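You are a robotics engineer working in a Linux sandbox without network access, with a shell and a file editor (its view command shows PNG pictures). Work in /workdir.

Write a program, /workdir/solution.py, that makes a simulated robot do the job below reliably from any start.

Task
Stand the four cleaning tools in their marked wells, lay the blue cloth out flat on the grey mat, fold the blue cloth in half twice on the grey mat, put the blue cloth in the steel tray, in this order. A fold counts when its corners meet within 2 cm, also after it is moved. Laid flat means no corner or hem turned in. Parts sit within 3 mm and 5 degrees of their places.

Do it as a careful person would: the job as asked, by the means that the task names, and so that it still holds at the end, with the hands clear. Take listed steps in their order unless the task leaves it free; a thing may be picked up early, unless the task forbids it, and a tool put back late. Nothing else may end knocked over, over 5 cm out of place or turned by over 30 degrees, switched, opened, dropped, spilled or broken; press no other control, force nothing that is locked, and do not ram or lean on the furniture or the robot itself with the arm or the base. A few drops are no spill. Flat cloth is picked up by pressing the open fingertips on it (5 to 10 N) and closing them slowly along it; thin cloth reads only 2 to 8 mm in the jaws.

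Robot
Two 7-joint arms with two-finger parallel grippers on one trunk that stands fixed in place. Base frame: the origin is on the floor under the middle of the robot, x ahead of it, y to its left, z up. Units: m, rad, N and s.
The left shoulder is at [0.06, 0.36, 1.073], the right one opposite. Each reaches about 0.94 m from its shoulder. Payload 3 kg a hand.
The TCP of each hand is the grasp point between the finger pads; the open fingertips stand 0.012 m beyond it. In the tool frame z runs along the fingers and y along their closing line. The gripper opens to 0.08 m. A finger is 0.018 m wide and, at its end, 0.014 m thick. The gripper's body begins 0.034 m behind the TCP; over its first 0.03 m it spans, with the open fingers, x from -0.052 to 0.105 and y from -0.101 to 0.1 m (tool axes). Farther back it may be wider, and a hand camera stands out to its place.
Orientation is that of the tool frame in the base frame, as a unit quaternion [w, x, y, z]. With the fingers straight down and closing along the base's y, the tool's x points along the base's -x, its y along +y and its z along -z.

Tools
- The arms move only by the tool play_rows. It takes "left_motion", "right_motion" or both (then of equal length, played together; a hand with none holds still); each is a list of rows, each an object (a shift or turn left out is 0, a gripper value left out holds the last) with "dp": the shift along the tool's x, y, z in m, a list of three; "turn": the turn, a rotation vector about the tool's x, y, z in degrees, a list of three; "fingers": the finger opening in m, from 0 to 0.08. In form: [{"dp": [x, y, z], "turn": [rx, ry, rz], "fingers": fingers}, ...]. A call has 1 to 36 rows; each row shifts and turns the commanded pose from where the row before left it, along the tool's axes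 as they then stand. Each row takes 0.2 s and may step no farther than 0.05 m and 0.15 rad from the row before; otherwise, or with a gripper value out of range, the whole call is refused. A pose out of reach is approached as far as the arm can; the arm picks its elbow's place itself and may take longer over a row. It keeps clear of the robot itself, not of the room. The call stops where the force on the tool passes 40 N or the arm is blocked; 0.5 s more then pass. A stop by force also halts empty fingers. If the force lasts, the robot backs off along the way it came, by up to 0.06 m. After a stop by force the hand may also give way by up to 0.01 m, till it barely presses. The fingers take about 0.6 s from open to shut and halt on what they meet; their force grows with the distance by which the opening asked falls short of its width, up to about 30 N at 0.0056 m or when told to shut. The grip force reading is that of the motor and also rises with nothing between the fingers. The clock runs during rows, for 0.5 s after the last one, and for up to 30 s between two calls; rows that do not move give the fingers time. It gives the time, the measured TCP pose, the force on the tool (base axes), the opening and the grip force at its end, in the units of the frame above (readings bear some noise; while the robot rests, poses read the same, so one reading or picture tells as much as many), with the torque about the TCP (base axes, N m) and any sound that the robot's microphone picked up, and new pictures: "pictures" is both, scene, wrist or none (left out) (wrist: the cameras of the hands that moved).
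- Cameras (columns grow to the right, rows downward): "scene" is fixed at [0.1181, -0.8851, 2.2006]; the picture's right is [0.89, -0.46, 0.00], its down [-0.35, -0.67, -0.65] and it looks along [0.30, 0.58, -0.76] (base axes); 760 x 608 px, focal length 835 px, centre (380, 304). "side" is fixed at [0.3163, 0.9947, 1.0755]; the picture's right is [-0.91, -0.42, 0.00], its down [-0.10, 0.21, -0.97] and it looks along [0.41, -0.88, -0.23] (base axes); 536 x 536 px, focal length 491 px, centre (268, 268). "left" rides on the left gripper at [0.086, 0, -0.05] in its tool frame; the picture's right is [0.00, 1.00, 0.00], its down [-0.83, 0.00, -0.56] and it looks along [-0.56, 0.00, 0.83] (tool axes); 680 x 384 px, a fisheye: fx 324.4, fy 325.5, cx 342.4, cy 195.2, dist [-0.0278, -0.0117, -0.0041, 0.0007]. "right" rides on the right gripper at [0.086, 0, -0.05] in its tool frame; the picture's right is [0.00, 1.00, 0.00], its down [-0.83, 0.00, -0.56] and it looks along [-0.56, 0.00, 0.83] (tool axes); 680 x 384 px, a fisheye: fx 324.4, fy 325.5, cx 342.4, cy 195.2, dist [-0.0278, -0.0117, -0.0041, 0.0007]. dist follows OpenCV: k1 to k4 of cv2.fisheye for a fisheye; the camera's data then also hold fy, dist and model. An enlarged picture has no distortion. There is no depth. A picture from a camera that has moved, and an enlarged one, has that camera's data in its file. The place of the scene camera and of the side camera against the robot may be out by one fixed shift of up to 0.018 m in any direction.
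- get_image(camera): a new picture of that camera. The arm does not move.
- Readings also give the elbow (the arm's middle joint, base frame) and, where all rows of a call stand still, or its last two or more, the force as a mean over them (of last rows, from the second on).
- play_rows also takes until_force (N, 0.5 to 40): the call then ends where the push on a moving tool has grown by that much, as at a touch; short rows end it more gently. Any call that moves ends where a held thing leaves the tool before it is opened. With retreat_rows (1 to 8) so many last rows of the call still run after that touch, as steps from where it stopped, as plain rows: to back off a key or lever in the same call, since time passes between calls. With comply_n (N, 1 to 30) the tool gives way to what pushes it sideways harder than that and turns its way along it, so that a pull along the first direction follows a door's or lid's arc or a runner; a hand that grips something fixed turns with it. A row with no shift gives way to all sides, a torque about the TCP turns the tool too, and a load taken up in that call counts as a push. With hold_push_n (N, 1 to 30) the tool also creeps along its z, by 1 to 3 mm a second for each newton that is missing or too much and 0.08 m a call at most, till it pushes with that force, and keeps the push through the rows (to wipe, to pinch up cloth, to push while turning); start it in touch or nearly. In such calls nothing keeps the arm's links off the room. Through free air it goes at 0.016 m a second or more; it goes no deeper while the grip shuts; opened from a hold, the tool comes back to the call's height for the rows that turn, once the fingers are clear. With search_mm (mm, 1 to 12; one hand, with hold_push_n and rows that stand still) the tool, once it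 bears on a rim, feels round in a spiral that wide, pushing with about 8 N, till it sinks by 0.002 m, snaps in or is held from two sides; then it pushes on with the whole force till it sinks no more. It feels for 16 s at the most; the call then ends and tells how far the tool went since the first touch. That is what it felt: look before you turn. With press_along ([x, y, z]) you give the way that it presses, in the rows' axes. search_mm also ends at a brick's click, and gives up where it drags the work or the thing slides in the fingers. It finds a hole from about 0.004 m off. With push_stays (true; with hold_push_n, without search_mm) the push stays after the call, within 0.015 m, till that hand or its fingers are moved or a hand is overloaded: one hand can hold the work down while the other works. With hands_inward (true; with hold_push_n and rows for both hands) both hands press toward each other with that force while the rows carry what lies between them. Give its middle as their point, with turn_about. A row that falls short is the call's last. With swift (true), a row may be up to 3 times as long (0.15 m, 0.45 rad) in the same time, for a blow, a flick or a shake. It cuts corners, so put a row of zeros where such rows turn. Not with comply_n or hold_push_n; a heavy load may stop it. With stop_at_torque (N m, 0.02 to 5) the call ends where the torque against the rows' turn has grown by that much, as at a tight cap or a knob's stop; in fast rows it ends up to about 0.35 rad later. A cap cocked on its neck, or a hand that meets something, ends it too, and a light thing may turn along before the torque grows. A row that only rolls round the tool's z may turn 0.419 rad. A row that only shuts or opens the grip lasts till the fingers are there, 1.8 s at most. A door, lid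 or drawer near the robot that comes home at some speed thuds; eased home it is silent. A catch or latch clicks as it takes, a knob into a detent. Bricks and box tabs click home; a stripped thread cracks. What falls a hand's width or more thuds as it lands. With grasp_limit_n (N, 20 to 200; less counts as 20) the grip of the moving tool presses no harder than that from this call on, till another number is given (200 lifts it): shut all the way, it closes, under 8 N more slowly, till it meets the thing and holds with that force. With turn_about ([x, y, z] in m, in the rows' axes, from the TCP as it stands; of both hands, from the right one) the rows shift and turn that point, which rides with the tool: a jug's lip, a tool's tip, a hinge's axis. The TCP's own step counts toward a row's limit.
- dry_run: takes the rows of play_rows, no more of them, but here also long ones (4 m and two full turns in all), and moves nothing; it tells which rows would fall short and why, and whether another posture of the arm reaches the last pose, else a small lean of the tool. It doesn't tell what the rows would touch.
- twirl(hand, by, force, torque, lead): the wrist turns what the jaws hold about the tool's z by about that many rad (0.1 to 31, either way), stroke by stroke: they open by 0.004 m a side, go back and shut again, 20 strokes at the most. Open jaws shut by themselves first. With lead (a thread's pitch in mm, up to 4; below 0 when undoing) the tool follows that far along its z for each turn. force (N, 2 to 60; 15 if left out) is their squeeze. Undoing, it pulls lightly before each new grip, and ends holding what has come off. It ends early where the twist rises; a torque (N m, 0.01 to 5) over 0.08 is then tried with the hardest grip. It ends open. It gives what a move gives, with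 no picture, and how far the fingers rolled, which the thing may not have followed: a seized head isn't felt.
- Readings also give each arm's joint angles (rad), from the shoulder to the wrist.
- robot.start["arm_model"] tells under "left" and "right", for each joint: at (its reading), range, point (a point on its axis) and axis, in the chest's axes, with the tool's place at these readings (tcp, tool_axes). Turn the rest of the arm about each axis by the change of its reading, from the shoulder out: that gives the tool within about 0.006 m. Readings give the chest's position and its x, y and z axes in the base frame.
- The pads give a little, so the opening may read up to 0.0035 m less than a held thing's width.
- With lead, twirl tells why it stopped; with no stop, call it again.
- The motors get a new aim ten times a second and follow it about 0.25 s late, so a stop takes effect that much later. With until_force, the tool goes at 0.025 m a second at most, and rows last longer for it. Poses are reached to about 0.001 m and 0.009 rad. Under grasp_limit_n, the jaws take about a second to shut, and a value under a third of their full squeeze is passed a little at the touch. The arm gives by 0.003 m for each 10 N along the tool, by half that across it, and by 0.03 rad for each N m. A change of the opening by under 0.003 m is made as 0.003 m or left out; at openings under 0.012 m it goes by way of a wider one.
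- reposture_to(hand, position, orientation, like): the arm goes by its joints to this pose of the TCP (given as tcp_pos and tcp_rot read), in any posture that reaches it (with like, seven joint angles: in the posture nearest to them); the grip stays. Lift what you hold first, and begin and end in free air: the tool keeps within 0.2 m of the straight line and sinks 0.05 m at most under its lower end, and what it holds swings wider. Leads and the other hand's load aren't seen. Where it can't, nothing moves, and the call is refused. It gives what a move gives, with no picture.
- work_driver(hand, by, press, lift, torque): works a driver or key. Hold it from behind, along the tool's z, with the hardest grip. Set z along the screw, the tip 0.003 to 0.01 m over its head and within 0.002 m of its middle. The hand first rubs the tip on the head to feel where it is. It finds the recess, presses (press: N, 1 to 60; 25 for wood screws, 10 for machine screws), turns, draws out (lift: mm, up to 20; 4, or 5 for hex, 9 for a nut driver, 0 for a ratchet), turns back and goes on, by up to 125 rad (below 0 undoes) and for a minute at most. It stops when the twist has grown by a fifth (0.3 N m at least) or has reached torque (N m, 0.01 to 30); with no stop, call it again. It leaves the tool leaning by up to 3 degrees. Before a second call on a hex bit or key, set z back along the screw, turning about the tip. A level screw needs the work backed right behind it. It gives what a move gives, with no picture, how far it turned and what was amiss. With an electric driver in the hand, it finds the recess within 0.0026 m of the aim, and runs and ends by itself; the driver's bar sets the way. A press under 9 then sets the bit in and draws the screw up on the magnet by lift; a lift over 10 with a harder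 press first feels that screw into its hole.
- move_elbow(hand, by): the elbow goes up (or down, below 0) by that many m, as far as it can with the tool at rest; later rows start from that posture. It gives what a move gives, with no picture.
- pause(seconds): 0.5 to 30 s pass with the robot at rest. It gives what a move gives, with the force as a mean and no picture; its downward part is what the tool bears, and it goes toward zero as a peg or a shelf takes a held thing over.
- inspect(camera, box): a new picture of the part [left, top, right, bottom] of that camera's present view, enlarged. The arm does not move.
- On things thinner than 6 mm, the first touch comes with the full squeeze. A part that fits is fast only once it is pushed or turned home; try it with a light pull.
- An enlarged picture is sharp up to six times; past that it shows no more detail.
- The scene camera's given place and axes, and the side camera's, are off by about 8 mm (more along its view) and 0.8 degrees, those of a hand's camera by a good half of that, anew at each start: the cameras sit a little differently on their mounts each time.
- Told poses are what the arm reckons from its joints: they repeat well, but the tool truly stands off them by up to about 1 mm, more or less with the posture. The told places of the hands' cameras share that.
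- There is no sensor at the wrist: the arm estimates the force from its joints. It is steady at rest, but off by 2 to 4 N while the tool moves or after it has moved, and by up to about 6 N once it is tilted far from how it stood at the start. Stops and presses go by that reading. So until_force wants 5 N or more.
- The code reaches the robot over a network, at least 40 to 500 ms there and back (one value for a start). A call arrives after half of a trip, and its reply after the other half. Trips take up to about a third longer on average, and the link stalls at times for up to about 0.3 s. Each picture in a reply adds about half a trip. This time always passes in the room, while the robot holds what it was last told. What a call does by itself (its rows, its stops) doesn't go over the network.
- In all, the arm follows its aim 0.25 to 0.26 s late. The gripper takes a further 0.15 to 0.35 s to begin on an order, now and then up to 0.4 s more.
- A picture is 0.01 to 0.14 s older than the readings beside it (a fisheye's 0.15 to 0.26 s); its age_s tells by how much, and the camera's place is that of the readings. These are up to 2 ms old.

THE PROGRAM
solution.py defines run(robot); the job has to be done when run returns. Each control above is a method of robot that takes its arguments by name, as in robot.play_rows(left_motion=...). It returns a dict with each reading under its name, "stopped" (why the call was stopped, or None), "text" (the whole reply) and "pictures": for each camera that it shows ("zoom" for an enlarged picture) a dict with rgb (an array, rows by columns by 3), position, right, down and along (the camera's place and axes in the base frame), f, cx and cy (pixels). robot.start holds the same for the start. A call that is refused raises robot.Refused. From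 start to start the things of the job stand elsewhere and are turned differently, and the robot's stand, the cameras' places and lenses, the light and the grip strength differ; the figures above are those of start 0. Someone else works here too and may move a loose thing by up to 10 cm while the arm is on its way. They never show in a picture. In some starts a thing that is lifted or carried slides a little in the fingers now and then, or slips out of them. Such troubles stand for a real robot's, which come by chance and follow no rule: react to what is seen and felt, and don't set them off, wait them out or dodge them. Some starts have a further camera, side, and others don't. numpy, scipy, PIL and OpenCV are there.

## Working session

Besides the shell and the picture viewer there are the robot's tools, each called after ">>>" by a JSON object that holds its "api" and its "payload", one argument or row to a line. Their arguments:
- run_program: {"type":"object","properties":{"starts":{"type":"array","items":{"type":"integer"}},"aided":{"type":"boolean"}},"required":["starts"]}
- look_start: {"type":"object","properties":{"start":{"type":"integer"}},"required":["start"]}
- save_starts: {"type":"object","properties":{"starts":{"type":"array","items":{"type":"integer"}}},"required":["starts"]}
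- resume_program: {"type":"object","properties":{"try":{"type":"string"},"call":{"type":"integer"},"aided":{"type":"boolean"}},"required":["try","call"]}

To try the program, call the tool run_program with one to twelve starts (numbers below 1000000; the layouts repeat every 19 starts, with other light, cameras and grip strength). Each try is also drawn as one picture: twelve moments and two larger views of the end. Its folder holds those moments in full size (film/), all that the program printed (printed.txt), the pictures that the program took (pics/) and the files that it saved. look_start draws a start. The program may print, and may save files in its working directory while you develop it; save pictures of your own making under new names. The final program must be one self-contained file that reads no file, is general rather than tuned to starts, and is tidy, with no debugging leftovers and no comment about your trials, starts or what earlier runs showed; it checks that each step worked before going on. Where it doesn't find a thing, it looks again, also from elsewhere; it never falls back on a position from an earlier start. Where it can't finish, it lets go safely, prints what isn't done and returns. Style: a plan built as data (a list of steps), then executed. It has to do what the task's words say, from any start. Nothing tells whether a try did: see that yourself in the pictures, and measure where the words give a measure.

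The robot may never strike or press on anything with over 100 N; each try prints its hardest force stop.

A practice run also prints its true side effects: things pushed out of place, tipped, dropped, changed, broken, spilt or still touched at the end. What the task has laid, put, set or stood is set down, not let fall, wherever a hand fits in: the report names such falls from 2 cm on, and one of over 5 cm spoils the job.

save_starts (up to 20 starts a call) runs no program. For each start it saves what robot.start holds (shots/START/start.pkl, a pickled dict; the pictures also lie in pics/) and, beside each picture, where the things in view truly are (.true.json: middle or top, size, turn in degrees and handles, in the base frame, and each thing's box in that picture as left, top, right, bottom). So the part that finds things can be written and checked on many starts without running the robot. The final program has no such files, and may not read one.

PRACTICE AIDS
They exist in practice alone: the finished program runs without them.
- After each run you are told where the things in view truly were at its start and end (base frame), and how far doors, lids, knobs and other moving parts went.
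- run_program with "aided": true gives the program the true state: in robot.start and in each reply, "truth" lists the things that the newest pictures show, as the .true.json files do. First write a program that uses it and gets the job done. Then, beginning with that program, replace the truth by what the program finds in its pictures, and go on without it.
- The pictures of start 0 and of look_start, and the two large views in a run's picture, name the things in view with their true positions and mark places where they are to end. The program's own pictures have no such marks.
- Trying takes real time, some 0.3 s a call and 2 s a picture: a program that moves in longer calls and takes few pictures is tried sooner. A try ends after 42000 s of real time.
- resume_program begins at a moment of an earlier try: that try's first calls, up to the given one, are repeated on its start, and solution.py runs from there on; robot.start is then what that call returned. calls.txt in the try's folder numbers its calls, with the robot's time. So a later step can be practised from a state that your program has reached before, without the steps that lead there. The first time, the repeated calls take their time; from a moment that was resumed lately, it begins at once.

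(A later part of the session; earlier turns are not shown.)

```bash
cd /workdir; cat dev/p/30_tools.py dev/p/40_survey.py
```

```text
# ---------------------------------------------------------------------------- finding tools and wells

@dataclass(frozen=True)
class Paint:
    """A colour by its shares of red, green and blue, and its range of brightness (mat = 1)."""
    shares: tuple
    spread: float
    darkest: float
    lightest: float

    def likeness(self, colours):
        light = brightness(colours) + 1e-6
        off = np.linalg.norm(colours / (3 * light[..., None]) - self.shares, axis=-1) / self.spread
        beyond = np.maximum(self.darkest / light, light / self.lightest).clip(1, 9) - 1
        return np.exp(-off ** 4 - (beyond / 0.15) ** 2)


RED = Paint((0.64, 0.20, 0.16), 0.11, 0.18, 1.0)
BROWN = Paint((0.56, 0.31, 0.13), 0.10, 0.12, 0.6)
YELLOW = Paint((0.51, 0.42, 0.07), 0.12, 0.28, 1.3)
GREEN = Paint((0.22, 0.51, 0.27), 0.09, 0.22, 1.1)
MINT = Paint((0.31, 0.37, 0.32), 0.035, 0.55, 1.5)
WHITE = Paint((0.345, 0.335, 0.32), 0.04, 0.62, 2.5)
BLACK = Paint((0.37, 0.33, 0.30), 0.12, 0.01, 0.25)


@dataclass(frozen=True)
class Tool:
    """A round tool, as bands from its foot up: (top height, lower radius, upper radius, paint)."""
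    name: str
    grip: float         # the height at which the fingers take it
    bands: tuple

    @property
    def length(self):
        return self.bands[-1][0]

    @property
    def foot_radius(self):
        return self.bands[0][1]

    @property
    def opening(self):
        """How far the fingers open to pass down on both sides of it."""
        return 2 * self.radius_above(self.grip - FINGERTIP) + 0.016

    @property
    def mark(self):
        """The most colourful of its paints."""
        return max((band[3] for band in self.bands if band[3]), key=lambda paint: np.ptp(paint.shares))

    def slices(self, step):
        """(height, radius, paint) all along the tool."""
        bottom = 0
        for top, lower, upper, paint in self.bands:
            count = int((top - bottom) / step) + 1
            for share in (np.arange(count) + 0.5) / count:
                yield bottom + share * (top - bottom), lower + share * (upper - lower), paint
            bottom = top

    def rings(self):
        """(height, radius, paint) of the circles at which a paint begins."""
        yield 0, self.foot_radius, self.bands[0][3]
        for below, above in zip(self.bands, self.bands[1:]):
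            if above[3] not in (None, below[3]):
                yield below[0], above[1], above[3]

    def radius_above(self, height):
        return max(radius for at, radius, _ in self.slices(0.002) if at > height)

    def surface(self, stance):
        """Points all over the tool, for keeping clear of it."""
        first = unit(np.cross(stance.axis, vec(0.3, 0.9, 0.3)))
        around = turned(np.outer(range(0, 360, 60), stance.axis)) @ first
        circles = [part[:2] for part in self.slices(0.008)] + [(self.length, self.bands[-1][2])]
        return np.concatenate([stance.foot + height * stance.axis + radius * around for height, radius in circles])


TOOLS = (
    Tool("dust blower", 0.0925, (
        (0.020, 0.019, 0.019, RED), (0.034, 0.019, 0.0235, RED), (0.052, 0.0235, 0.0235, RED),
        (0.070, 0.0235, 0.016, RED), (0.078, 0.016, 0.007, RED), (0.115, 0.0057, 0.002, BLACK))),
    Tool("dropper bottle", 0.077, (
        (0.0225, 0.015, 0.015, BROWN), (0.0485, 0.0153, 0.0153, WHITE), (0.055, 0.015, 0.015, BROWN),
        (0.063, 0.015, 0.009, BROWN), (0.078, 0.009, 0.009, WHITE), (0.090, 0.009, 0.003, WHITE))),
    Tool("swab tube", 0.090, (
        (0.0345, 0.011, 0.011, WHITE), (0.060, 0.0113, 0.0113, MINT), (0.0855, 0.011, 0.011, WHITE),
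        (0.098, 0.012, 0.012, GREEN))),
    Tool("lens brush", 0.0725, (
        (0.064, 0.008, 0.008, YELLOW), (0.077, 0.0054, 0.0054, None), (0.092, 0.005, 0.0075, None),
        (0.103, 0.0075, 0.004, None))),
)
WELL_RIM = 0.024
WELL_FLOOR = 0.006
WELL_ROOM = 0.003       # from a tool's foot to the middle of its well's wall
WHOLE = (0, 1)          # the range of heights on a tool that takes in all of it


@dataclass(frozen=True)
class Stance:
    """Where a tool's foot is and which way its top points; or many such guesses."""
    foot: np.ndarray
    axis: np.ndarray

    def __getitem__(self, index):
        return Stance(self.foot[index], self.axis[index])

    @staticmethod
    def all_of(feet, axes):
        feet, axes = np.broadcast_arrays(feet, axes)
        return Stance(feet.reshape(-1, 3), axes.reshape(-1, 3))

    def shifted(self, reach, step):
        return Stance.all_of(Grid(self.foot, reach, reach, step).points, self.axis)

    def in_hand(self, pose):
        return Stance((self.foot - pose.at) @ pose.axes, self.axis @ pose.axes)

    def in_room(self, pose):
        return Stance(pose.at + self.foot @ pose.axes.T, self.axis @ pose.axes.T)

    def seen_from(self, view):
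        """Unit vectors across the tool: toward the camera and sideways."""
        side = unit(np.cross(self.axis, view.camera()[0] - self.foot))
        return np.cross(side, self.axis), side


def paint_match(view, tool, guesses, heights=WHOLE):
    """How well the tool's paints show on each guess and not beside it; nan if out of sight."""
    front, side = guesses.seen_from(view)
    scores, in_sight = {}, []
    for height, radius, paint in tool.slices(0.009):
        if paint and heights[0] <= height < heights[1]:
            middle = guesses.foot + height * guesses.axis
            points = np.stack([middle + radius * (0.87 * front + k * 0.5 * side) for k in (-1, 1)]
                              + [middle + k * (1.2 * radius + 0.005) * side for k in (-1, 1)], 1)
            like = paint.likeness(view.colours(points))
            scores.setdefault(paint, []).append(like[:, :2].mean(1) * (1 - 0.6 * like[:, 2:].mean(1)))
            in_sight.append(view.shows(middle))
    score = np.prod([np.mean(part, 0) + 0.05 for part in scores.values()], 0) ** (1 / len(scores))
    return np.where(np.all(in_sight, 0), score, np.nan)


def edge_match(view, tool, guesses, heights=WHOLE):
    """How sharply the tool's paints end at each guess's outline."""
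    front, side = guesses.seen_from(view)
    edges = [(height, k * radius * side, k * guesses.axis, paint)
             for height, radius, paint in tool.slices(0.007) if paint for k in (-1, 1)]
    for height, radius, paint in tool.rings():
        for angle in np.radians(np.linspace(-60, 60, 11)):
            outward = np.cos(angle) * front + np.sin(angle) * side
            edges.append((height, radius * outward, np.cross(guesses.axis, outward), paint))
    edges = [edge for edge in edges if heights[0] <= edge[0] < heights[1]]
    points = np.stack([guesses.foot + height * guesses.axis + out for height, out, *_ in edges], 1)
    inward = np.cross(view.camera()[0] - points, np.stack([edge[2] for edge in edges], 1))
    deep, inner, outer = (view.colours(points + angle * inward) for angle in (0.009, 0.0025, -0.0025))
    like = np.stack([edge[3].likeness(deep[:, k]) for k, edge in enumerate(edges)], 1)
    change = np.linalg.norm(outer - deep, axis=-1) - np.linalg.norm(inner - deep, axis=-1)
    return ((0.2 + like) * np.tanh(change / 0.3) * view.shows(points)).mean(1)


def best_match(views, tool, guesses, heights=WHOLE):
    """The guess whose paints fit best, and how well; the worst of three or more views is excused."""
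    scores = np.sort([paint_match(view, tool, guesses, heights) for view in views], 0)
    count = np.isfinite(scores).sum(0)
    scores[0, count > 2] = np.nan
    score = np.nansum(scores, 0) / np.maximum(count - (count > 2), min(2, len(views)))
    return guesses[np.argmax(score)], score.max()


def fit_level(views, tool, stance, heights=WHOLE):
    """Shifts a stance a little, without raising or turning it, onto the tool's outline."""
    for reach in (0.0036, 0.0009):
        guesses = stance.shifted(reach, reach / 6)
        stance = guesses[np.argmax(sum(edge_match(view, tool, guesses, heights) for view in views))]
    return stance


def fit_freely(views, tool, stance):
    """Moves both ends of a stance onto the tool, first by its paints and then by its outline."""
    chance = np.random.default_rng(0)
    for spread in np.geomspace(0.006, 0.0004, 14):
        ends = np.array([stance.foot, stance.foot + tool.length * stance.axis])
        ends = ends + spread * (chance.normal(size=(400, 1, 3)) + chance.normal(size=(400, 2, 3))) / 2
        guesses = Stance(ends[:, 0], unit(ends[:, 1] - ends[:, 0]))
        score = np.nansum([paint_match(view, tool, guesses) for view in views], 0)
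        stance = guesses[np.argmax(score + sum(edge_match(view, tool, guesses) for view in views))]
    return stance


def fit_held(view, tool, pose, held):
    """The stance in the hand of a tool that may have slid or swung between the fingers.
    It is taken to be unchanged unless another stance fits clearly better."""
    height = -held.foot @ held.axis
    pivot, best, scores = held.foot + height * held.axis, np.zeros(3), []
    for steps, counts in (((0.0005, 0.4, 0.0005), (2, 2, 3)), ((0.001, 0.7, 0.0007), (18, 20, 2)),
                          ((0.0003, 0.15, 0.0002), (4, 5, 4))):
        changes = best + steps * np.array(list(itertools.product(*(range(-n, n + 1) for n in counts))))
        slide, swing, aside = changes.T[..., None]
        axes = turned(swing * Y) @ held.axis
        guesses = Stance(pivot + aside * Y - (height + slide) * axes, axes)
        score = edge_match(view, tool, guesses.in_room(pose), (0, tool.grip - 0.005))
        best = changes[np.argmax(score)]
        scores.append(score.max())
    return Stance(guesses.foot[np.argmax(score)] - best[2] * Y, axes[np.argmax(score)]) \
        if scores[-1] > 1.2 * scores[0] else held


def find_tool(views, tool, grid):
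    """A tool's stance, upright or on its side, and how well it shows."""
    shown = np.mean([tool.mark.likeness(view.colours(grid.points + 0.012 * Z)) * view.shows(grid.points)
                     for view in views], 0)
    nearby = grid.points[cv2.dilate(shown, np.ones((25, 25))) > min(0.3, 0.9 * shown.max())]
    axes = np.array([heading(angle) for angle in range(0, 360, 12)])[:, None]
    lying = Stance.all_of(nearby[::len(nearby) // 2500 + 1] + tool.radius_above(0) * Z - tool.length / 2 * axes, axes)
    found = (None, 0)
    for guesses, fit in ((Stance.all_of(grid.points, Z), fit_level), (lying, fit_freely)):
        stance, score = best_match(views, tool, guesses)
        if score > max(0.3, found[1]):
            stance = fit([view for view in views if paint_match(view, tool, stance[None])[0] > 0.25], tool, stance)
            found = stance, max(score, best_match(views, tool, stance[None])[1])
        if found[1] > 0.75:
            break
    return found


def find_well(views, tool, centre, reach, step, half=np.zeros(3)):
    """The middle of the light rim that suits a tool's foot, and how clearly it shows.
    Given a direction, only the half of the rim on that side is used."""
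    radius = tool.foot_radius + WELL_ROOM
    size = radius + 0.005
    grid = Grid(level(centre) + WELL_RIM * Z, reach[0] + size, reach[1] + size, step)
    around = Grid(np.zeros(3), size, size, step).points
    ring = np.linalg.norm(around, axis=-1) - radius
    parts = [np.exp(-((ring - offset) / 0.0008) ** 2) * (around @ half >= 0) for offset in (0, -0.003, 0.003)]
    light = np.nan_to_num(np.log(mosaic(views, grid, brightness).clip(0.3, 1.25)))
    rim, inside, outside = (cv2.filter2D(light, -1, part / part.sum()) for part in parts)
    score = rim - 0.5 * (inside + outside) - 0.2 * abs(inside - outside)
    score[(abs(grid.points - centre)[..., :2] > reach).any(-1)] = -1
    return level(grid.best(score)), score.max()
# ---------------------------------------------------------------------------- the survey

OVERVIEWS = (Pose(vec(0.5, 0.18, 0.41), 0), Pose(vec(0.4, 0.1, 0.45), 0), Pose(vec(0.6, 0.25, 0.41), 0))
MAT_VIEWS = {   # from the middle of the mat
    "left": (Pose(vec(0, 0.14, 0.28), -175).leant(25, 0), Pose(vec(-0.03, 0.2, 0.26), -90).leant(20, 90),
             Pose(vec(-0.06, 0.2, 0.2), -10).leant(20, 170), Pose(vec(-0.1, 0.1, 0.26), 0),
             Pose(vec(-0.04, 0.16, 0.26), 80)),
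    "right": (Pose(vec(0, -0.1, 0.28), 190).leant(25, 20), Pose(vec(-0.08, -0.16, 0.24), 90).leant(20, -90),
              Pose(vec(-0.1, -0.06, 0.24), -40), Pose(vec(-0.14, -0.14, 0.26), 0)),
}


@dataclass
class Scene:
    """What is known of the bench."""
    mat: np.ndarray = None
    leaflet: np.ndarray = None
    wells: dict = field(default_factory=dict)
    stances: dict = field(default_factory=dict)


def look_round(arms, hand, mat, poses):
    return [arms.look(hand, pose.moved(mat)) for pose in poses]


def survey(arms, scene):
    """Finds the mat, sets the left camera right by it, and finds the wells and the leaflet."""
    arms.rise(HANDS, 0.36)
    arms.move({"right": Pose(vec(0.4, -0.36, 0.38), 0)})
    for pose in OVERVIEWS:
        mat = find_mat([arms.look("left", pose)])
        if mat is not None:
            break
    else:
        raise Trouble("the mat is not to be seen")
    views = look_round(arms, "left", mat, MAT_VIEWS["left"])
    scene.mat = calibrate(arms, "left", views, mat)
    scene.leaflet = find_leaflet(views, scene.mat)
    for tool in TOOLS:
        scene.wells[tool], clearness = find_well(views, tool, scene.mat + 0.26 * Y, (0.18, 0.07), 0.0005)
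        if clearness < 0.15:
            raise Trouble(f"the well of the {tool.name} is not to be seen")
```

```bash
cd /workdir; cat dev/p/50_rack.py dev/x_log.py dev/x_tools.py dev/l.sh dev/off.py dev/build.sh
```

```text
# ---------------------------------------------------------------------------- standing the tools

TOOL_SEARCHES = (   # views, and the middle and reach of the area searched, from the middle of the mat
    ((Pose(vec(0.1, 0.26, 0.3), 90), Pose(vec(-0.12, 0.26, 0.3), 90), Pose(vec(-0.16, 0.35, 0.3), 0)),
     vec(0.05, 0.33, 0), (0.3, 0.18)),
    ((Pose(vec(0.02, 0.35, 0.32), 0), Pose(vec(0, 0.36, 0.32), -90), Pose(vec(-0.16, 0.36, 0.32), -90)),
     vec(0.05, 0.24, 0), (0.32, 0.32)),
    ((Pose(vec(-0.2, 0.05, 0.36), 0), Pose(vec(0, 0.05, 0.36), 0), Pose(vec(0, 0.1, 0.36), -90),
      Pose(vec(0, 0.46, 0.36), 90), Pose(vec(-0.15, 0.5, 0.36), 0)),
     vec(0.05, 0.2, 0), (0.34, 0.55)),
)
ABOVE_RIM = (0.026, 1)  # the heights on a tool that show when it stands in its well
OVER_TOOLS = 0.15       # a height at which the fingers pass over all the tools
BODY = vec(-0.052, 0, -0.3), vec(0.105, 0.101, -0.034)


def clearance(pose, opening, points):
    """The least distance between the hand and some points; below 0 if one is inside."""
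    local = (points - pose.at) @ pose.axes
    local[:, 1] = abs(local[:, 1])
    flare = 0.5 * np.clip(FINGERTIP - local[:, 2:], 0, 0.046) * Y
    finger = vec(-0.01, opening / 2, -0.034), vec(0.01, opening / 2 + 0.014, FINGERTIP) + flare
    gaps = [np.maximum(low - local, local - high) for low, high in (BODY, finger)]
    return min((np.linalg.norm(gap.clip(0), axis=1) + gap.max(1).clip(None, 0)).min() for gap in gaps)


def distance_to_line(points, start, end):
    along = np.clip((points - start) @ (end - start) / np.sum((end - start) ** 2), 0, 1)
    return np.linalg.norm(points - start - np.outer(along, end - start), axis=1).min()


class Racking:
    """Stands the tools in their wells, with the left hand."""

    def __init__(self, arms, scene):
        self.arms, self.scene = arms, scene

    @property
    def pose(self):
        return self.arms.pose("left")

    def seat(self, tool):
        return Stance(self.scene.wells[tool] + WELL_FLOOR * Z, Z)

    def seated(self, tool):
        return tool in self.scene.stances and np.allclose(self.scene.stances[tool].foot, self.seat(tool).foot)

    def grounded(self, foot):
        """An upright stance on the bench or on the mat."""
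        return Stance(level(foot) + MAT_TOP * (abs(foot - self.scene.mat) < MAT_HALF)[:2].all() * Z, Z)

    def obstacles(self, but):
        rims = [well + (tool.foot_radius + 0.0045) * heading(angle) + height * Z
                for tool, well in self.scene.wells.items() for angle in range(0, 360, 30) for height in (0.01, WELL_RIM)]
        return np.concatenate([self.scene.leaflet, rims] + [tool.surface(stance) for tool, stance
                                                            in self.scene.stances.items() if tool is not but])

    def travel(self, goal, fingers=None):
        """Goes over the tools to a pose, and turns only where the leaflet is well away."""
        line = self.scene.mat[0] + 0.1
        start, end = (pose.at_height(max(pose.at[2], OVER_TOOLS + 0.0015 * np.linalg.norm(pose.tilt)))
                      for pose in (self.pose, goal))
        way = [start] + [pose.moved(min(0, line - pose.at[0]) * X) for pose in (start, end)] + [end, goal]
        self.arms.follow({"left": way}, [1] * len(way), fingers)

    def feel_way(self, goal, force, step=0.005):
        """Goes slowly to a pose; tells whether the hand met something on the way."""
        count = int(np.linalg.norm(goal.at - self.pose.at) / step) + 1
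        return self.arms.play(self.arms.rows({"left": [goal]}, [count]), until_force=force) is not None

    def find_tools(self):
        """Finds all four tools afresh, from more and more places if need be."""
        mat, views, found = self.scene.mat, [], {}
        for poses, middle, reach in TOOL_SEARCHES:
            self.travel(self.arms.in_reach("left", poses[0].moved(mat)), WIDE_OPEN)
            views += look_round(self.arms, "left", mat, poses)
            for tool in (tool for tool in TOOLS if tool not in found):
                if best_match(views, tool, self.seat(tool)[None], ABOVE_RIM)[1] > 0.6:
                    found[tool] = self.seat(tool)
                    continue
                stance, score = find_tool(views, tool, Grid(mat + middle, *reach, 0.004))
                if score > 0.55:
                    found[tool] = self.grounded(stance.foot) if stance.axis[2] > 0.95 else stance
            if len(found) == len(TOOLS):
                break
        self.scene.stances = found

    def rate(self, pose, opening, stance, obstacles):
        """How good a pose is for taking or setting down a tool: by the room round the hand,
        the camera's sight of the tool and the turn of the wrist."""
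        above = pose.moved(0.06 * Z)
        if not (self.arms.can_roll("left", pose) and all(self.arms.reaches("left", p) for p in (pose, above))):
            return -np.inf
        room = min(clearance(pose.moved(lift * Z), opening, obstacles) for lift in (0, 0.025))
        sight = distance_to_line(obstacles, stance.foot + 0.03 * stance.axis, above.at + above.axes @ CAMERA)
        return 100 * min(room, 0.008) + 10 * min(room, 0.02) + 10 * min(sight, 0.02) - abs(pose.yaw) / 1500

    def setting_pose(self, foot, held, yaw):
        """The pose in which the hand holds a tool upright with its foot at a place."""
        plumb = Pose(np.zeros(3), yaw)
        axes = Rotation.align_vectors([Z], [held.in_room(plumb).axis])[0].as_matrix() @ plumb.axes
        return Pose.of(foot - axes @ held.foot, axes, yaw)

    def plan(self, tool):
        """(rating, pose for taking an upright tool, yaw for setting it into its well)."""
        stance, seat, obstacles, plans = self.scene.stances[tool], self.seat(tool), self.obstacles(tool), []
        for pitch in (0, 6, -6, 12, -12, 18, -18, 24, -24):
            grips = [Pose(stance.foot + tool.grip * Z, yaw).leant(pitch, yaw) for yaw in range(-195, 120, 15)]
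            held = stance.in_hand(grips[0])
            taking, grip = max(((self.rate(grip, tool.opening, stance, obstacles), grip) for grip in grips),
                               key=itemgetter(0))
            setting, yaw = max((self.rate(self.setting_pose(seat.foot, held, other.yaw), tool.opening, seat, obstacles)
                                - abs(other.yaw - grip.yaw) / 1500, other.yaw) for other in grips)
            plans.append((min(taking, setting) + 0.1 * max(taking, setting) - abs(pitch) / 80, grip, yaw))
        return max(plans, key=itemgetter(0))

    def sight(self, tool, stance, reach, heights=WHOLE):
        """Measures a tool again from where the hand is."""
        view = self.arms.look("left")
        guess, score = best_match([view], tool, stance.shifted(reach, 0.001), heights)
        if score < 0.5:
            raise Trouble(f"the {tool.name} is not where it should be")
        return fit_level([view], tool, guess, heights)

    def take(self, tool, grip):
        """Grips a tool, and gives its stance in the hand."""
        stance = self.scene.stances[tool]
        held = stance.in_hand(grip)
        self.travel(grip.moved(0.07 * Z), WIDE_OPEN)
        grip = grip.to(self.sight(tool, stance, 0.008).foot - grip.axes @ held.foot)
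        self.arms.move({"left": grip.moved(0.05 * Z)}, fingers=tool.opening)
        self.arms.set_fingers(["left"], tool.opening)
        if self.feel_way(grip, 6):
            raise Trouble(f"the hand met something on its way down to the {tool.name}")
        self.arms.set_fingers(["left"], 0)
        if not 0.004 < self.arms.opening("left") < tool.opening - 0.01:
            raise Trouble(f"the fingers missed the {tool.name}")
        return held

    def look_at_held(self, tool, held):
        """Checks that the tool is still in the hand; gives its stance there, and the view."""
        view = self.arms.look("left")
        if self.arms.opening("left") < 0.002:
            raise Trouble(f"the {tool.name} slipped out of the fingers")
        return fit_held(view, tool, self.pose, held), view

    def route(self, tool, held, end):
        """The lowest and shortest clear way for a held tool, from here to over a pose."""
        obstacles = self.obstacles(tool)

        def clear(start, goal):
            poses = [start.blend(goal, share) for share in np.linspace(0, 1, 20)]
            return all(clearance(pose, tool.opening - 0.016, obstacles) > 0.008
                       and distance_to_line(obstacles, held.in_room(pose).foot + tool.radius_above(0) * Z, pose.at)
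                       > tool.radius_above(0) + 0.007 for pose in poses)

        for height in (0.038, 0.135):
            start, goal = (pose.moved((height - held.in_room(pose).foot[2]) * Z) for pose in (self.pose, end))
            shifts = sorted(Grid(np.zeros(3), 0.12, 0.12, 0.04).points.reshape(-1, 3), key=np.linalg.norm)
            for shift, share in itertools.product(shifts, (0.5, 0, 1)):
                turned_so = start.blend(goal, share)
                via = turned_so.to(start.blend(goal, 0.5).at + shift)
                if self.arms.reaches("left", via) and clear(start, via) and clear(via, goal):
                    return [start, via, goal]
        return [start, start.blend(goal, 0.5), goal]

    def carry(self, tool, held, end):
        start, via, goal = self.route(tool, held, end)
        self.arms.move({"left": start}, 0.015)
        legs = [int(apart(one.at, other.at) / 0.02) + 1 for one, other in ((start, via), (via, goal))]
        self.arms.follow({"left": [via, goal]}, legs)

    def insert(self, tool, held, yaw):
        """Lowers the tool into its well, and aims anew after each touch of the rim.
        Gives the tool's stance in the hand, and whether it went in."""
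        seat = self.seat(tool)
        for miss in (0 * X, 0 * X, *(0.0015 * heading(yaw + turn) for turn in (0, 180, 90, 270))):
            held, _ = self.look_at_held(tool, held)
            self.arms.move({"left": self.setting_pose(seat.foot + 0.028 * Z, held, yaw)}, 0.015)
            held, view = self.look_at_held(tool, held)
            foot = fit_level([view], tool, held.in_room(self.pose), (0, 0.03)).foot
            well, _ = find_well([view], tool, seat.foot, (0.003, 0.003), 0.0002, level(view.camera()[0] - foot))
            self.arms.move({"left": self.pose.moved(level(well - foot) + miss - 0.004 * Z)}, 0.002)
            self.feel_way(self.pose.moved((WELL_FLOOR - 0.003 - held.in_room(self.pose).foot[2]) * Z), 9, 0.003)
            if held.in_room(self.pose).foot[2] < WELL_FLOOR + 0.007:
                return held, True
            self.arms.move({"left": self.pose.moved(0.014 * Z)}, 0.007)
        return held, False

    def let_go(self, tool):
        self.arms.set_fingers(["left"], tool.opening)
        self.arms.move({"left": self.pose.moved(0.06 * Z)}, 0.02)
        self.arms.set_fingers(["left"], WIDE_OPEN)

    def stand_in_well(self, tool, grip, yaw):
        origin = self.scene.stances[tool]
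        held = self.take(tool, grip)
        self.carry(tool, held, self.setting_pose(self.seat(tool).foot, held, yaw))
        held, went_in = self.insert(tool, held, yaw)
        if not went_in:
            back = self.setting_pose(origin.foot, held, grip.yaw)
            self.carry(tool, held, back)
            self.feel_way(back.moved(-0.01 * Z), 6)
        self.let_go(tool)
        self.sight(tool, self.seat(tool), 0.002, ABOVE_RIM)
        self.scene.stances[tool] = self.seat(tool)

    def stand_up(self, tool):
        """Picks up a tool that lies on its side and stands it on the mat."""
        stance, obstacles = self.scene.stances[tool], self.obstacles(tool)
        at = stance.foot + tool.grip * stance.axis
        at[2] = max(at[2], 0.0165)
        grips = [Pose(at, yaw).leant(pitch, yaw) for half, pitch in ((180, 18), (0, -38), (180, 9))
                 for yaw in wrap(bearing(stance.axis) + half) + vec(-360, 0, 360)]
        rating, grip = max(((min(self.rate(grip, tool.opening, stance, obstacles), 0.7), grip) for grip in grips),
                           key=itemgetter(0))
        if rating == -np.inf:
            raise Trouble(f"the {tool.name} lies out of reach")
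        held = self.take(tool, grip)
        others = self.obstacles(tool)
        spot = max((self.scene.mat + vec(x, y, MAT_TOP) for x in (0.06, -0.02) for y in (0, -0.07, 0.05)),
                   key=lambda spot: min(0.13, distance_to_line(others, spot, spot - 0.2 * X)))
        outward = bearing(spot - SHOULDER["left"])
        upright = self.setting_pose(spot, held, outward - (180 if held.axis[0] > 0 else 0))
        self.arms.move({"left": self.pose.moved(0.04 * Z)}, 0.015)
        self.travel(Pose(level(upright.at) + OVER_TOOLS * Z, upright.yaw))
        self.arms.move({"left": upright.moved(0.03 * Z)}, 0.015)
        held, _ = self.look_at_held(tool, held)
        upright = self.setting_pose(spot, held, upright.yaw)
        self.arms.move({"left": upright.moved(0.02 * Z)}, 0.015)
        self.feel_way(upright.moved(-0.01 * Z), 6, 0.003)
        self.scene.stances[tool] = self.grounded(held.in_room(self.pose).foot)
        self.arms.set_fingers(["left"], 0.06)
        self.arms.move({"left": self.pose.moved(-0.05 * self.pose.axes[:, 2])}, 0.015)

    def next_move(self):
        waiting = [tool for tool in self.scene.stances if not self.seated(tool)]
        upright = [tool for tool in waiting if self.scene.stances[tool].axis[2] > 0.95]
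        if not upright:
            return self.stand_up(waiting[0])
        tool, (rating, grip, yaw) = max(((tool, self.plan(tool)) for tool in upright),
                                        key=lambda pair: min(pair[1][0], 1.1) - pair[0].length)
        if rating < 0:
            raise Trouble(f"there is no room to take the {tool.name}")
        self.stand_in_well(tool, grip, yaw)

    def stand_all(self):
        self.find_tools()
        while not all(map(self.seated, self.scene.stances)):
            self.next_move()
        missing = [tool.name for tool in TOOLS if not self.seated(tool)]
        if missing:
            raise Trouble(f"the {missing[0]} is not to be seen")

    def recover(self):
        """Frees the hand after trouble, without letting anything fall."""
        if 0.002 < self.arms.opening("left") < 0.03 and self.arms.reply["left_grasp_force"] > 10:
            self.feel_way(self.pose.at_height(0.015), 6)
        self.arms.set_fingers(["left"], max(0.04, self.arms.opening("left")))
        self.arms.rise(["left"], OVER_TOOLS + 0.03)
import pickle,traceback,functools
np.set_printoptions(precision=4,suppress=True,linewidth=200)
_L=open('log.txt','w'); _A=[]; _V=[]; _N=[0]
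def LOG(*a): print(f"[{_N[0]} {_A[0].reply['time_s']:.0f}s]" if _A else '',*a,file=_L,flush=True)
def _f(x):
    if isinstance(x,Tool): return x.name
    if isinstance(x,Pose): return f'P({x.at} y{x.yaw:.0f} t{x.tilt[:2].round(1)})'
    if isinstance(x,Stance): return f'S({x.foot} {np.round(x.axis,3)})' if x.foot.ndim==1 else 'Ss'
    if isinstance(x,View): return f'V{x.n}'
    if isinstance(x,(tuple,list)): return '('+', '.join(_f(y) for y in x[:6])+')'
    if isinstance(x,dict): return '{'+', '.join(f'{_f(k)}:{_f(y)}' for k,y in x.items())+'}'
    if isinstance(x,(float,np.floating)): return f'{x:.4f}'
    if isinstance(x,np.ndarray): return str(x) if x.size<9 else 'arr'
    if isinstance(x,(str,int,bool,np.bool_)) or x is None: return str(x)
    return '.'
def TRUTH(name):
    return _T.get(name)
_T={}
class _R:
    def __init__(s,r): s.r=r; s.start=r.start; s.Refused=r.Refused; s.t(r.start)
    def t(s,o):
        for t in o.get('truth') or []: _T[t['name']]=t
    def __getattr__(s,n):
        f=getattr(s.r,n)
        def g(**k):
            _N[0]+=1; o=f(**k); s.t(o)
            if o.get('stopped'): LOG('   STOP',o['stopped'][:110])
            for l in o['text'].split('\n'):
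                if 'sound' in l.lower() or 'short' in l or 'reach' in l or 'heard' in l: LOG('   TEXT',l[:200])
            return o
        return g
def watch(owner,*names):
    for n in names:
        f=owner[n] if isinstance(owner,dict) else getattr(owner,n)
        def mk(f,n):
            @functools.wraps(f)
            def g(*a,**k):
                try: r=f(*a,**k)
                except Trouble as e: LOG(n,_f(a),'TROUBLE',e); raise
                x=''
                for t in a:
                    if isinstance(t,Tool) and TRUTH(t.name): x=f" | true {TRUTH(t.name)['centre']} tilt {TRUTH(t.name).get('tilt')}"
                LOG(n,_f([y for y in a if _f(y)!='.']),'->',_f(r),x); return r
            return g
        if isinstance(owner,dict): owner[n]=mk(f,n)
        else: setattr(owner,n,mk(f,n))
_vi=View.__init__
def _vinit(s,arms,hand,picture):
    _vi(s,arms,hand,picture); s.n=_N[0]
    _V.append(dict(n=s.n,hand=hand,pic={k:v for k,v in picture.items() if k!='rgb'},axes=s.tool_axes,at=arms.pose(hand).at,yaw=arms.pose(hand).yaw,mount=dict(arms.mount),grey=dict(arms.grey),bench=arms.bench_height,opening=arms.opening(hand),truth=dict(_T)))
View.__init__=_vinit
_ai=Arms.__init__
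def _ainit(s,robot): _ai(s,_R(robot)); _A.append(s)
Arms.__init__=_ainit
def guarded(f,*a):
    try: f(*a)
    except Exception as e: LOG(traceback.format_exc()); print('EXC',repr(e))
    pickle.dump(_V,open('views.pkl','wb'))
watch(globals(),'find_mat','calibrate','find_tool')
watch(Racking,'sight','feel_way','take','look_at_held','route','insert','stand_up','recover')
_fw=find_well
def find_well(v,t,c,*a):
    r=_fw(v,t,c,*a)
    if len(a)>2: LOG('   well',np.round((r[0]-c)[:2]*1e3,1),round(r[1],2))
    return r
_fl=fit_level
def fit_level(v,t,s,h=WHOLE):
    r=_fl(v,t,s,h)
    if h==(0,0.03): LOG('   foot',r.foot,'shift',np.round((r.foot-s.foot)[:2]*1e3,1))
    return r
_sf=Arms.set_fingers
def _sf2(s,h,o,**k):
    _sf(s,h,o,**k)
    if o==0: LOG('   fingers',o,'->',[(s.opening(x),s.reply[x+'_grasp_force']) for x in h],_f(s.pose(h[0])))
Arms.set_fingers=_sf2
def prelude(arms,scene,R): pass
def main(robot):
    arms=Arms(robot); scene=Scene(); survey(arms,scene); LOG('bench',arms.bench_height,arms.mount); R=Racking(arms,scene); prelude(arms,scene,R)
    for k in range(5):
        try: R.stand_all(); print('OK'); break
        except Trouble as e: print('TROUBLE',e); LOG('TROUBLE',e); R.recover()
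def run(robot): guarded(main,robot)
#!/bin/bash
# l.sh RUN_startS [pattern]
grep -v '^\[.*\] plan\|find_well\|^  File\|^    \|^Traceback' runs/$1/log.txt | grep -E "${2:-.}" | sed 's/ 0\./ ./g; s/-0\./-./g; s/\[0\./[./g; s/  */ /g' | cut -c1-${3:-260}
import glob,pickle,sys,numpy as np,cv2
np.set_printoptions(precision=4,suppress=True,linewidth=170)
for _f in sorted(glob.glob('/workdir/dev/p/*.py')): exec(compile(open(_f).read(),_f,'exec'))
class FR:
    def __init__(s,start): s.start=start
def mkview(a,hand,pic,axes):
    v=View.__new__(View); v.arms,v.hand,v.picture,v.tool_axes=a,hand,pic,axes; v.rgb=np.asarray(pic['rgb'],np.float32); return v
def load029(s):
    out,truth=pickle.load(open(f'/workdir/runs/029_start{s}/views.pkl','rb'))
    a=Arms(FR({})); return a,[mkview(a,h,p,ax) for t,h,p,ax,tx,j in out],{t['name']:t for t in truth},out
def show(ims,cols=3,path='/workdir/dev/o.jpg'):
    ims=[np.clip(i,0,255).astype(np.uint8) for i in ims]; ims=[i if i.ndim==3 else np.dstack([i]*3) for i in ims]
    h=max(i.shape[0] for i in ims); w=max(i.shape[1] for i in ims); R=(len(ims)+cols-1)//cols
    o=np.zeros((R*(h+2),cols*(w+2),3),np.uint8)
    for k,i in enumerate(ims): o[k//cols*(h+2):k//cols*(h+2)+i.shape[0],k%cols*(w+2):k%cols*(w+2)+i.shape[1]]=i
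    cv2.imwrite(path,o[...,::-1],[1,88])
S029=[1,4,5,6,9,12,15,18]
def cal029(s):
    a,V,T,out=load029(s); m=find_mat(V[:1])
    calibrate(a,'right',[v for v in V[1:] if v.hand=='right'],m); m=calibrate(a,'left',[v for v in V[1:] if v.hand=='left'],m)
    return a,V,T,m
def loadrun(run):
    """views of a logged run, by call number"""
    import json,os
    out={}; files=[]
    for f in sorted(glob.glob(f'/workdir/runs/{run}/pics/*.json')):
        if f.endswith('.true.json'): continue
        j=json.load(open(f)); files.append([f[:-5]+'.png',np.r_[j['position'],j['along'],j['f']/1000]])
    for d in pickle.load(open(f'/workdir/runs/{run}/views.pkl','rb')):
        key=np.r_[d['pic']['position'],d['pic']['along'],d['pic']['f']/1000]
        c=[f for f in files if abs(f[1]-key).max()<1e-5]
        if not c or not os.path.exists(c[0][0]): continue
        files=[f for f in files if f is not c[0]]
        a=Arms(FR({})); a.mount=d['mount']; a.grey=d['grey']; a.bench_height=d['bench']
        v=mkview(a,d['hand'],{**d['pic'],'rgb':cv2.imread(c[0][0])[...,::-1]},d['axes']); v.pose=Pose.of(d['at'],d['axes'],d['yaw']); v.truth=d['truth']; v.opening=d['opening']; v.n=d['n']; v.file=c[0][0]; out[d['n']]=v
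    return out
#!/bin/bash
# build.sh [extra dev file]: concatenates dev/p/*.py (and the extra) into solution.py
cd /workdir; python3 - "$@" <<'PY'
import glob,sys,ast
s='\n\n'.join(open(f).read().rstrip('\n')+'\n' for f in sorted(glob.glob('dev/p/*.py'))+sys.argv[1:])
ast.parse(s); open('solution.py','w').write(s); print(s.count('\n'),'lines')
PY
date
```

```bash
cd /workdir; dev/l.sh 032_start7 | head -90
```

```text
[4 6s] find_mat ((V4)) -> [.624 .068 . ] 
[14 27s] calibrate (left, (V6, V8, V10, V12, V14), [.624 .068 . ]) -> [.6172 .0664 . ] 
[14 27s] bench .7390882648182803 {'left': array([ .0076, .0004, -.0064, -.1602, .2305, .2946]), 'right': array([., ., ., ., ., .])}
[21 41s] find_tool ((V17, V19, V21), dust blower) -> (S([.5237 .3769 . ] [. . 1.]), .8543) | true [.524, .376, .797] tilt 0
[21 41s] find_tool ((V17, V19, V21), dropper bottle) -> (S([.6134 .4379 . ] [. . 1.]), .8754) | true [.614, .437, .785] tilt 0
[21 41s] find_tool ((V17, V19, V21), swab tube) -> (S([.7426 .3979 . ] [. . 1.]), .9891) | true [.744, .397, .789] tilt 0
[21 41s] find_tool ((V17, V19, V21), lens brush) -> (S([.6798 .4053 . ] [. . 1.]), 1.0074) | true [.681, .405, .791] tilt 0
[23 51s] sight (dropper bottle, S([.6134 .4379 . ] [. . 1.]), .0080) -> S([.6135 .4358 . ] [. . 1.]) | true [.614, .437, .785] tilt 0
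[26 56s] feel_way (P([.6135 .4358 .077 ] y-105 t[. .]), 6) -> False 
[27 58s] fingers 0 -> [(0.0171, 34.2)] P([.6141 .435 .0771] y-105 t[-.3 -.2])
[27 58s] take (dropper bottle, P([.6134 .4379 .077 ] y-105 t[. .])) -> S([. . .077] [ . . -1.]) | true [.615, .436, .785] tilt 1
[27 58s] route (dropper bottle, S([. . .077] [ . . -1.]), P([.6512 .2964 .083 ] y-15 t[. .])) -> (P([.6141 .435 .115 ] y-105 t[-.3 -.2]), P([.6327 .3657 .115 ] y-60 t[-.1 -.1]), P([.6512 .2964 .115 ] y-15 t[. .])) | true [.615, .436, .785] tilt 1
[30 63s] look_at_held (dropper bottle, S([. . .077] [ . . -1.])) -> (S([. . .077] [ . . -1.]), V30) | true [.651, .297, .823] tilt 1
[32 66s] look_at_held (dropper bottle, S([. . .077] [ . . -1.])) -> (S([. . .077] [ . . -1.]), V32) | true [.651, .297, .819] tilt 1
[32 66s] foot [.6514 .2979 .0344] shift [-.1 1.5]
[32 66s] well [ .4 -.4] .42
[34 70s] feel_way (P([.6517 .2945 .08 ] y-15 t[.1 .1]), 9, .0030) -> False 
[34 70s] insert (dropper bottle, S([. . .077] [ . . -1.]), -15) -> (S([. . .077] [ . . -1.]), True) | true [.651, .295, .791] tilt 0
[38 76s] sight (dropper bottle, S([.6512 .2964 .006 ] [. . 1.]), .0020, (0.0260, 1)) -> S([.6522 .2959 .006 ] [. . 1.]) | true [.651, .295, .791] tilt 0
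[40 80s] sight (swab tube, S([.7426 .3979 . ] [. . 1.]), .0080) -> S([.744 .3984 . ] [. . 1.]) | true [.744, .397, .789] tilt 0
[43 86s] feel_way (P([.744 .3984 .09 ] y0 t[. .]), 6) -> False 
[44 87s] fingers 0 -> [(0.024, 33.9)] P([.7449 .3992 .0897] y0 t[.2 .2])
[44 87s] take (swab tube, P([.7426 .3979 .09 ] y0 t[. .])) -> S([. . .09] [ . . -1.]) | true [.744, .399, .789] tilt 1
[44 87s] route (swab tube, S([. . .09] [ . . -1.]), P([.5832 .2964 .096 ] y0 t[. .])) -> (P([.7449 .3992 .128 ] y0 t[.2 .2]), P([.6641 .3478 .128 ] y0 t[.1 .1]), P([.5832 .2964 .128 ] y0 t[. .])) | true [.744, .399, .789] tilt 1
[47 92s] look_at_held (swab tube, S([. . .09] [ . . -1.])) -> (S([. . .09] [ . . -1.]), V47) | true [.583, .296, .827] tilt 1
[49 94s] look_at_held (swab tube, S([. . .09] [ . . -1.])) -> (S([. . .09] [ . . -1.]), V49) | true [.582, .296, .824] tilt 1
[49 94s] foot [.5828 .2961 .0341] shift [-.1 -.6]
[49 94s] well [ .2 -.4] .51
[51 98s] feel_way (P([.584 .2971 .093 ] y0 t[. .]), 9, .0030) -> False 
[51 98s] insert (swab tube, S([. . .09] [ . . -1.]), 0) -> (S([. . .09] [ . . -1.]), True) | true [.583, .296, .795] tilt 1
[55 104s] sight (swab tube, S([.5832 .2964 .006 ] [. . 1.]), .0020, (0.0260, 1)) -> S([.5837 .2964 .006 ] [. . 1.]) | true [.583, .295, .795] tilt 0
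[57 108s] sight (dust blower, S([.5237 .3769 . ] [. . 1.]), .0080) -> S([.5243 .377 . ] [. . 1.]) | true [.524, .376, .797] tilt 0
[60 113s] feel_way (P([.5243 .377 .0925] y0 t[. .]), 6) -> False 
[61 114s] fingers 0 -> [(0.0081, 33.9)] P([.5246 .377 .0921] y-0 t[ .2 -. ])
[61 114s] take (dust blower, P([.5237 .3769 .0925] y0 t[. .])) -> S([. . .0925] [ . . -1.]) | true [.524, .377, .798] tilt 1
[61 114s] route (dust blower, S([. . .0925] [ . . -1.]), P([.7252 .2959 .0985] y0 t[. .])) -> (P([.5246 .377 .1305] y-0 t[ .2 -. ]), P([.6249 .3765 .1305] y-0 t[ .1 -. ]), P([.7252 .2959 .1305] y0 t[. .])) | true [.524, .377, .798] tilt 1
[64 120s] look_at_held (dust blower, S([. . .0925] [ . . -1.])) -> (S([. . .0925] [ . . -1.]), V64) | true [.724, .297, .835] tilt 1
[66 122s] look_at_held (dust blower, S([. . .0925] [ . . -1.])) -> (S([. . .0925] [ . . -1.]), V66) | true [.725, .295, .832] tilt 1
[66 122s] foot [.7274 .295 .0345] shift [1.5 . ]
[66 122s] well [.6 . ] .42
[68 127s] feel_way (P([.7243 .2962 .0955] y-0 t[-.1 -.1]), 9, .0030) -> False 
[68 127s] insert (dust blower, S([. . .0925] [ . . -1.]), 0) -> (S([. . .0925] [ . . -1.]), True) | true [.724, .296, .804] tilt 1
[72 133s] sight (dust blower, S([.7252 .2959 .006 ] [. . 1.]), .0020, (0.0260, 1)) -> S([.7259 .2959 .006 ] [. . 1.]) | true [.725, .295, .803] tilt 0
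[74 137s] sight (lens brush, S([.6798 .4053 . ] [. . 1.]), .0080) -> S([.681 .4046 . ] [. . 1.]) | true [.681, .405, .791] tilt 0
[77 142s] feel_way (P([.681 .4046 .0725] y-60 t[. .]), 6) -> False 
[78 144s] fingers 0 -> [(0.0141, 33.8)] P([.6808 .404 .0735] y-60 t[-. .2])
[78 144s] take (lens brush, P([.6798 .4053 .0725] y-60 t[. .])) -> S([. . .0725] [ . . -1.]) | true [.681, .405, .792] tilt 0
[78 144s] route (lens brush, S([. . .0725] [ . . -1.]), P([.5212 .2964 .0785] y0 t[. .])) -> (P([.6808 .404 .1105] y-60 t[-. .2]), P([.601 .3502 .1105] y-60 t[-. .2]), P([.5212 .2964 .1105] y0 t[. .])) | true [.681, .405, .792] tilt 0
[80 145s] STOP stopped in row 13 (left hand): the held thing left the tool; the commanded pose is now the measured one
[80 149s] TROUBLE stopped in row 13 (left hand): the held thing left the tool; the commanded pose is now the measured one
[82 151s] recover () -> None 
[89 165s] find_tool ((V85, V87, V89), dropper bottle) -> (S([.6782 .3098 . ] [. . 1.]), .4814) | true [.651, .295, .791] tilt 0
[89 165s] find_tool ((V85, V87, V89), lens brush) -> (S([.531 .3673 .006 ] [ .36 -.926 .115]), .7303) | true [.55, .318, .754] tilt 90
[98 183s] sight (lens brush, S([.531 .3673 .006 ] [ .36 -.926 .115]), .0080) -> S([.5314 .3672 .006 ] [ .36 -.926 .115]) | true [.55, .318, .754] tilt 90
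[99 183s] STOP stopped in row 1 (left hand): the force on the tool passed its limit at 40 N (the readings are from after the 
[99 185s] take (., lens brush, P([.557 .3001 .0165] y-69 t[35.4 13.8])) TROUBLE stopped in row 1 (left hand): the force on the tool passed its limit at 40 N (the readings are from after the stop); the commanded pose is now the measured one
[99 185s] stand_up (., lens brush) TROUBLE stopped in row 1 (left hand): the force on the tool passed its limit at 40 N (the readings are from after the stop); the commanded pose is now the measured one
[99 185s] TROUBLE stopped in row 1 (left hand): the force on the tool passed its limit at 40 N (the readings are from after the stop); the commanded pose is now the measured one
[101 187s] recover () -> None 
[108 202s] find_tool ((V104, V106, V108), dropper bottle) -> (S([.6789 .3093 . ] [. . 1.]), .4765) | true [.651, .295, .791] tilt 0
[108 202s] find_tool ((V104, V106, V108), lens brush) -> (S([.5314 .3672 .0066] [ .379 -.923 .06 ]), .7446) | true [.55, .318, .754] tilt 90
[115 216s] find_tool ((V104, V106, V108, V111, V113, V115), dropper bottle) -> (S([.653 .2919 . ] [. . 1.]), .4570) | true [.651, .295, .791] tilt 0
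[126 243s] find_tool ((V104, V106, V108, V111, V113, V115), dropper bottle) -> (S([.7695 .6523 .0098] [.751 .66 .017]), .4371) | true [.651, .295, .791] tilt 0
[128 258s] sight (lens brush, S([.5314 .3672 .0066] [ .379 -.923 .06 ]), .0080) -> S([.5305 .3677 .0066] [ .379 -.923 .06 ]) | true [.55, .318, .754] tilt 90
[131 260s] STOP stopped in row 2 (left hand): the force on the tool passed its limit at 45 N (the readings are from after the 
[131 261s] feel_way (P([.558 .3008 .0165] y-68 t[35.2 14.4]), 6) -> True 
[131 261s] take (., lens brush, P([.5589 .3002 .0165] y-68 t[35.2 14.4])) TROUBLE the hand met something on its way down to the lens brush
[131 261s] stand_up (., lens brush) TROUBLE the hand met something on its way down to the lens brush
[131 261s] TROUBLE the hand met something on its way down to the lens brush
[133 264s] recover () -> None 
[140 280s] find_tool ((V136, V138, V140), dropper bottle) -> (S([.6785 .3107 . ] [. . 1.]), .4629) | true [.651, .295, .791] tilt 0
[140 280s] find_tool ((V136, V138, V140), lens brush) -> (S([.5311 .3679 .0059] [ .357 -.927 .115]), .6942) | true [.55, .318, .754] tilt 90
[149 298s] sight (lens brush, S([.5311 .3679 .0059] [ .357 -.927 .115]), .0080) -> S([.5314 .3674 .0059] [ .357 -.927 .115]) | true [.55, .318, .754] tilt 90
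[152 301s] STOP stopped in row 2 (left hand): the force on the tool changed by as much as was asked; the commanded pose now li
[152 302s] feel_way (P([.5573 .3002 .0165] y-69 t[35.5 13.7]), 6) -> True 
[152 302s] take (., lens brush, P([.557 .3007 .0165] y-69 t[35.5 13.7])) TROUBLE the hand met something on its way down to the lens brush
[152 302s] stand_up (., lens brush) TROUBLE the hand met something on its way down to the lens brush
[152 302s] TROUBLE the hand met something on its way down to the lens brush
[154 305s] recover () -> None 
[161 320s] find_tool ((V157, V159, V161), dropper bottle) -> (S([.6791 .3107 . ] [. . 1.]), .4713) | true [.652, .295, .791] tilt 0
[161 320s] find_tool ((V157, V159, V161), lens brush) -> (S([.5546 .3065 .013 ] [-.385 .923 -.007]), .6878) | true [.55, .318, .754] tilt 90
[170 339s] sight (lens brush, S([.5546 .3065 .013 ] [-.385 .923 -.007]), .0080) -> S([.555 .307 .013] [-.385 .923 -.007]) | true [.55, .318, .754] tilt 90
[173 344s] feel_way (P([.5271 .3739 .0165] y-67 t[-16.6 -6.9]), 6) -> False 
[174 346s] fingers 0 -> [(0.0147, 34.4)] P([.5272 .3733 .0169] y-67 t[-16.7 -6.9])
[174 346s] take (lens brush, P([.5267 .3734 .0165] y-67 t[-16.6 -6.9])) -> S([-.0679 . .0257] [ .953 -. -.302]) | true [.55, .318, .754] tilt 90
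[177 353s] TEXT left hand out of reach, approached as far as the arm can: row 10 (row 10: joint 5 at its end (1 is at the shoulder); short by .005 m and .122 rad)
[178 356s] look_at_held (lens brush, S([-.0679 . .0257] [ .953 -. -.302])) -> (S([-.0539 . .0302] [ .902 -. -.431]), V178) | true [.667, .072, .793] tilt 169
[179 356s] TEXT left hand out of reach, approached as far as the arm can: row 1 (row 1: joint 2, 5 at its end (1 is at the shoulder); short by .009 m and .017 rad)
[180 357s] STOP stopped in row 2 (left hand): the force on the tool changed by as much as was asked; the commanded pose now li
[180 358s] feel_way (P([.6736 .0681 .0536] y-205 t[-27.7 -58.2]), 6, .0030) -> True 
```

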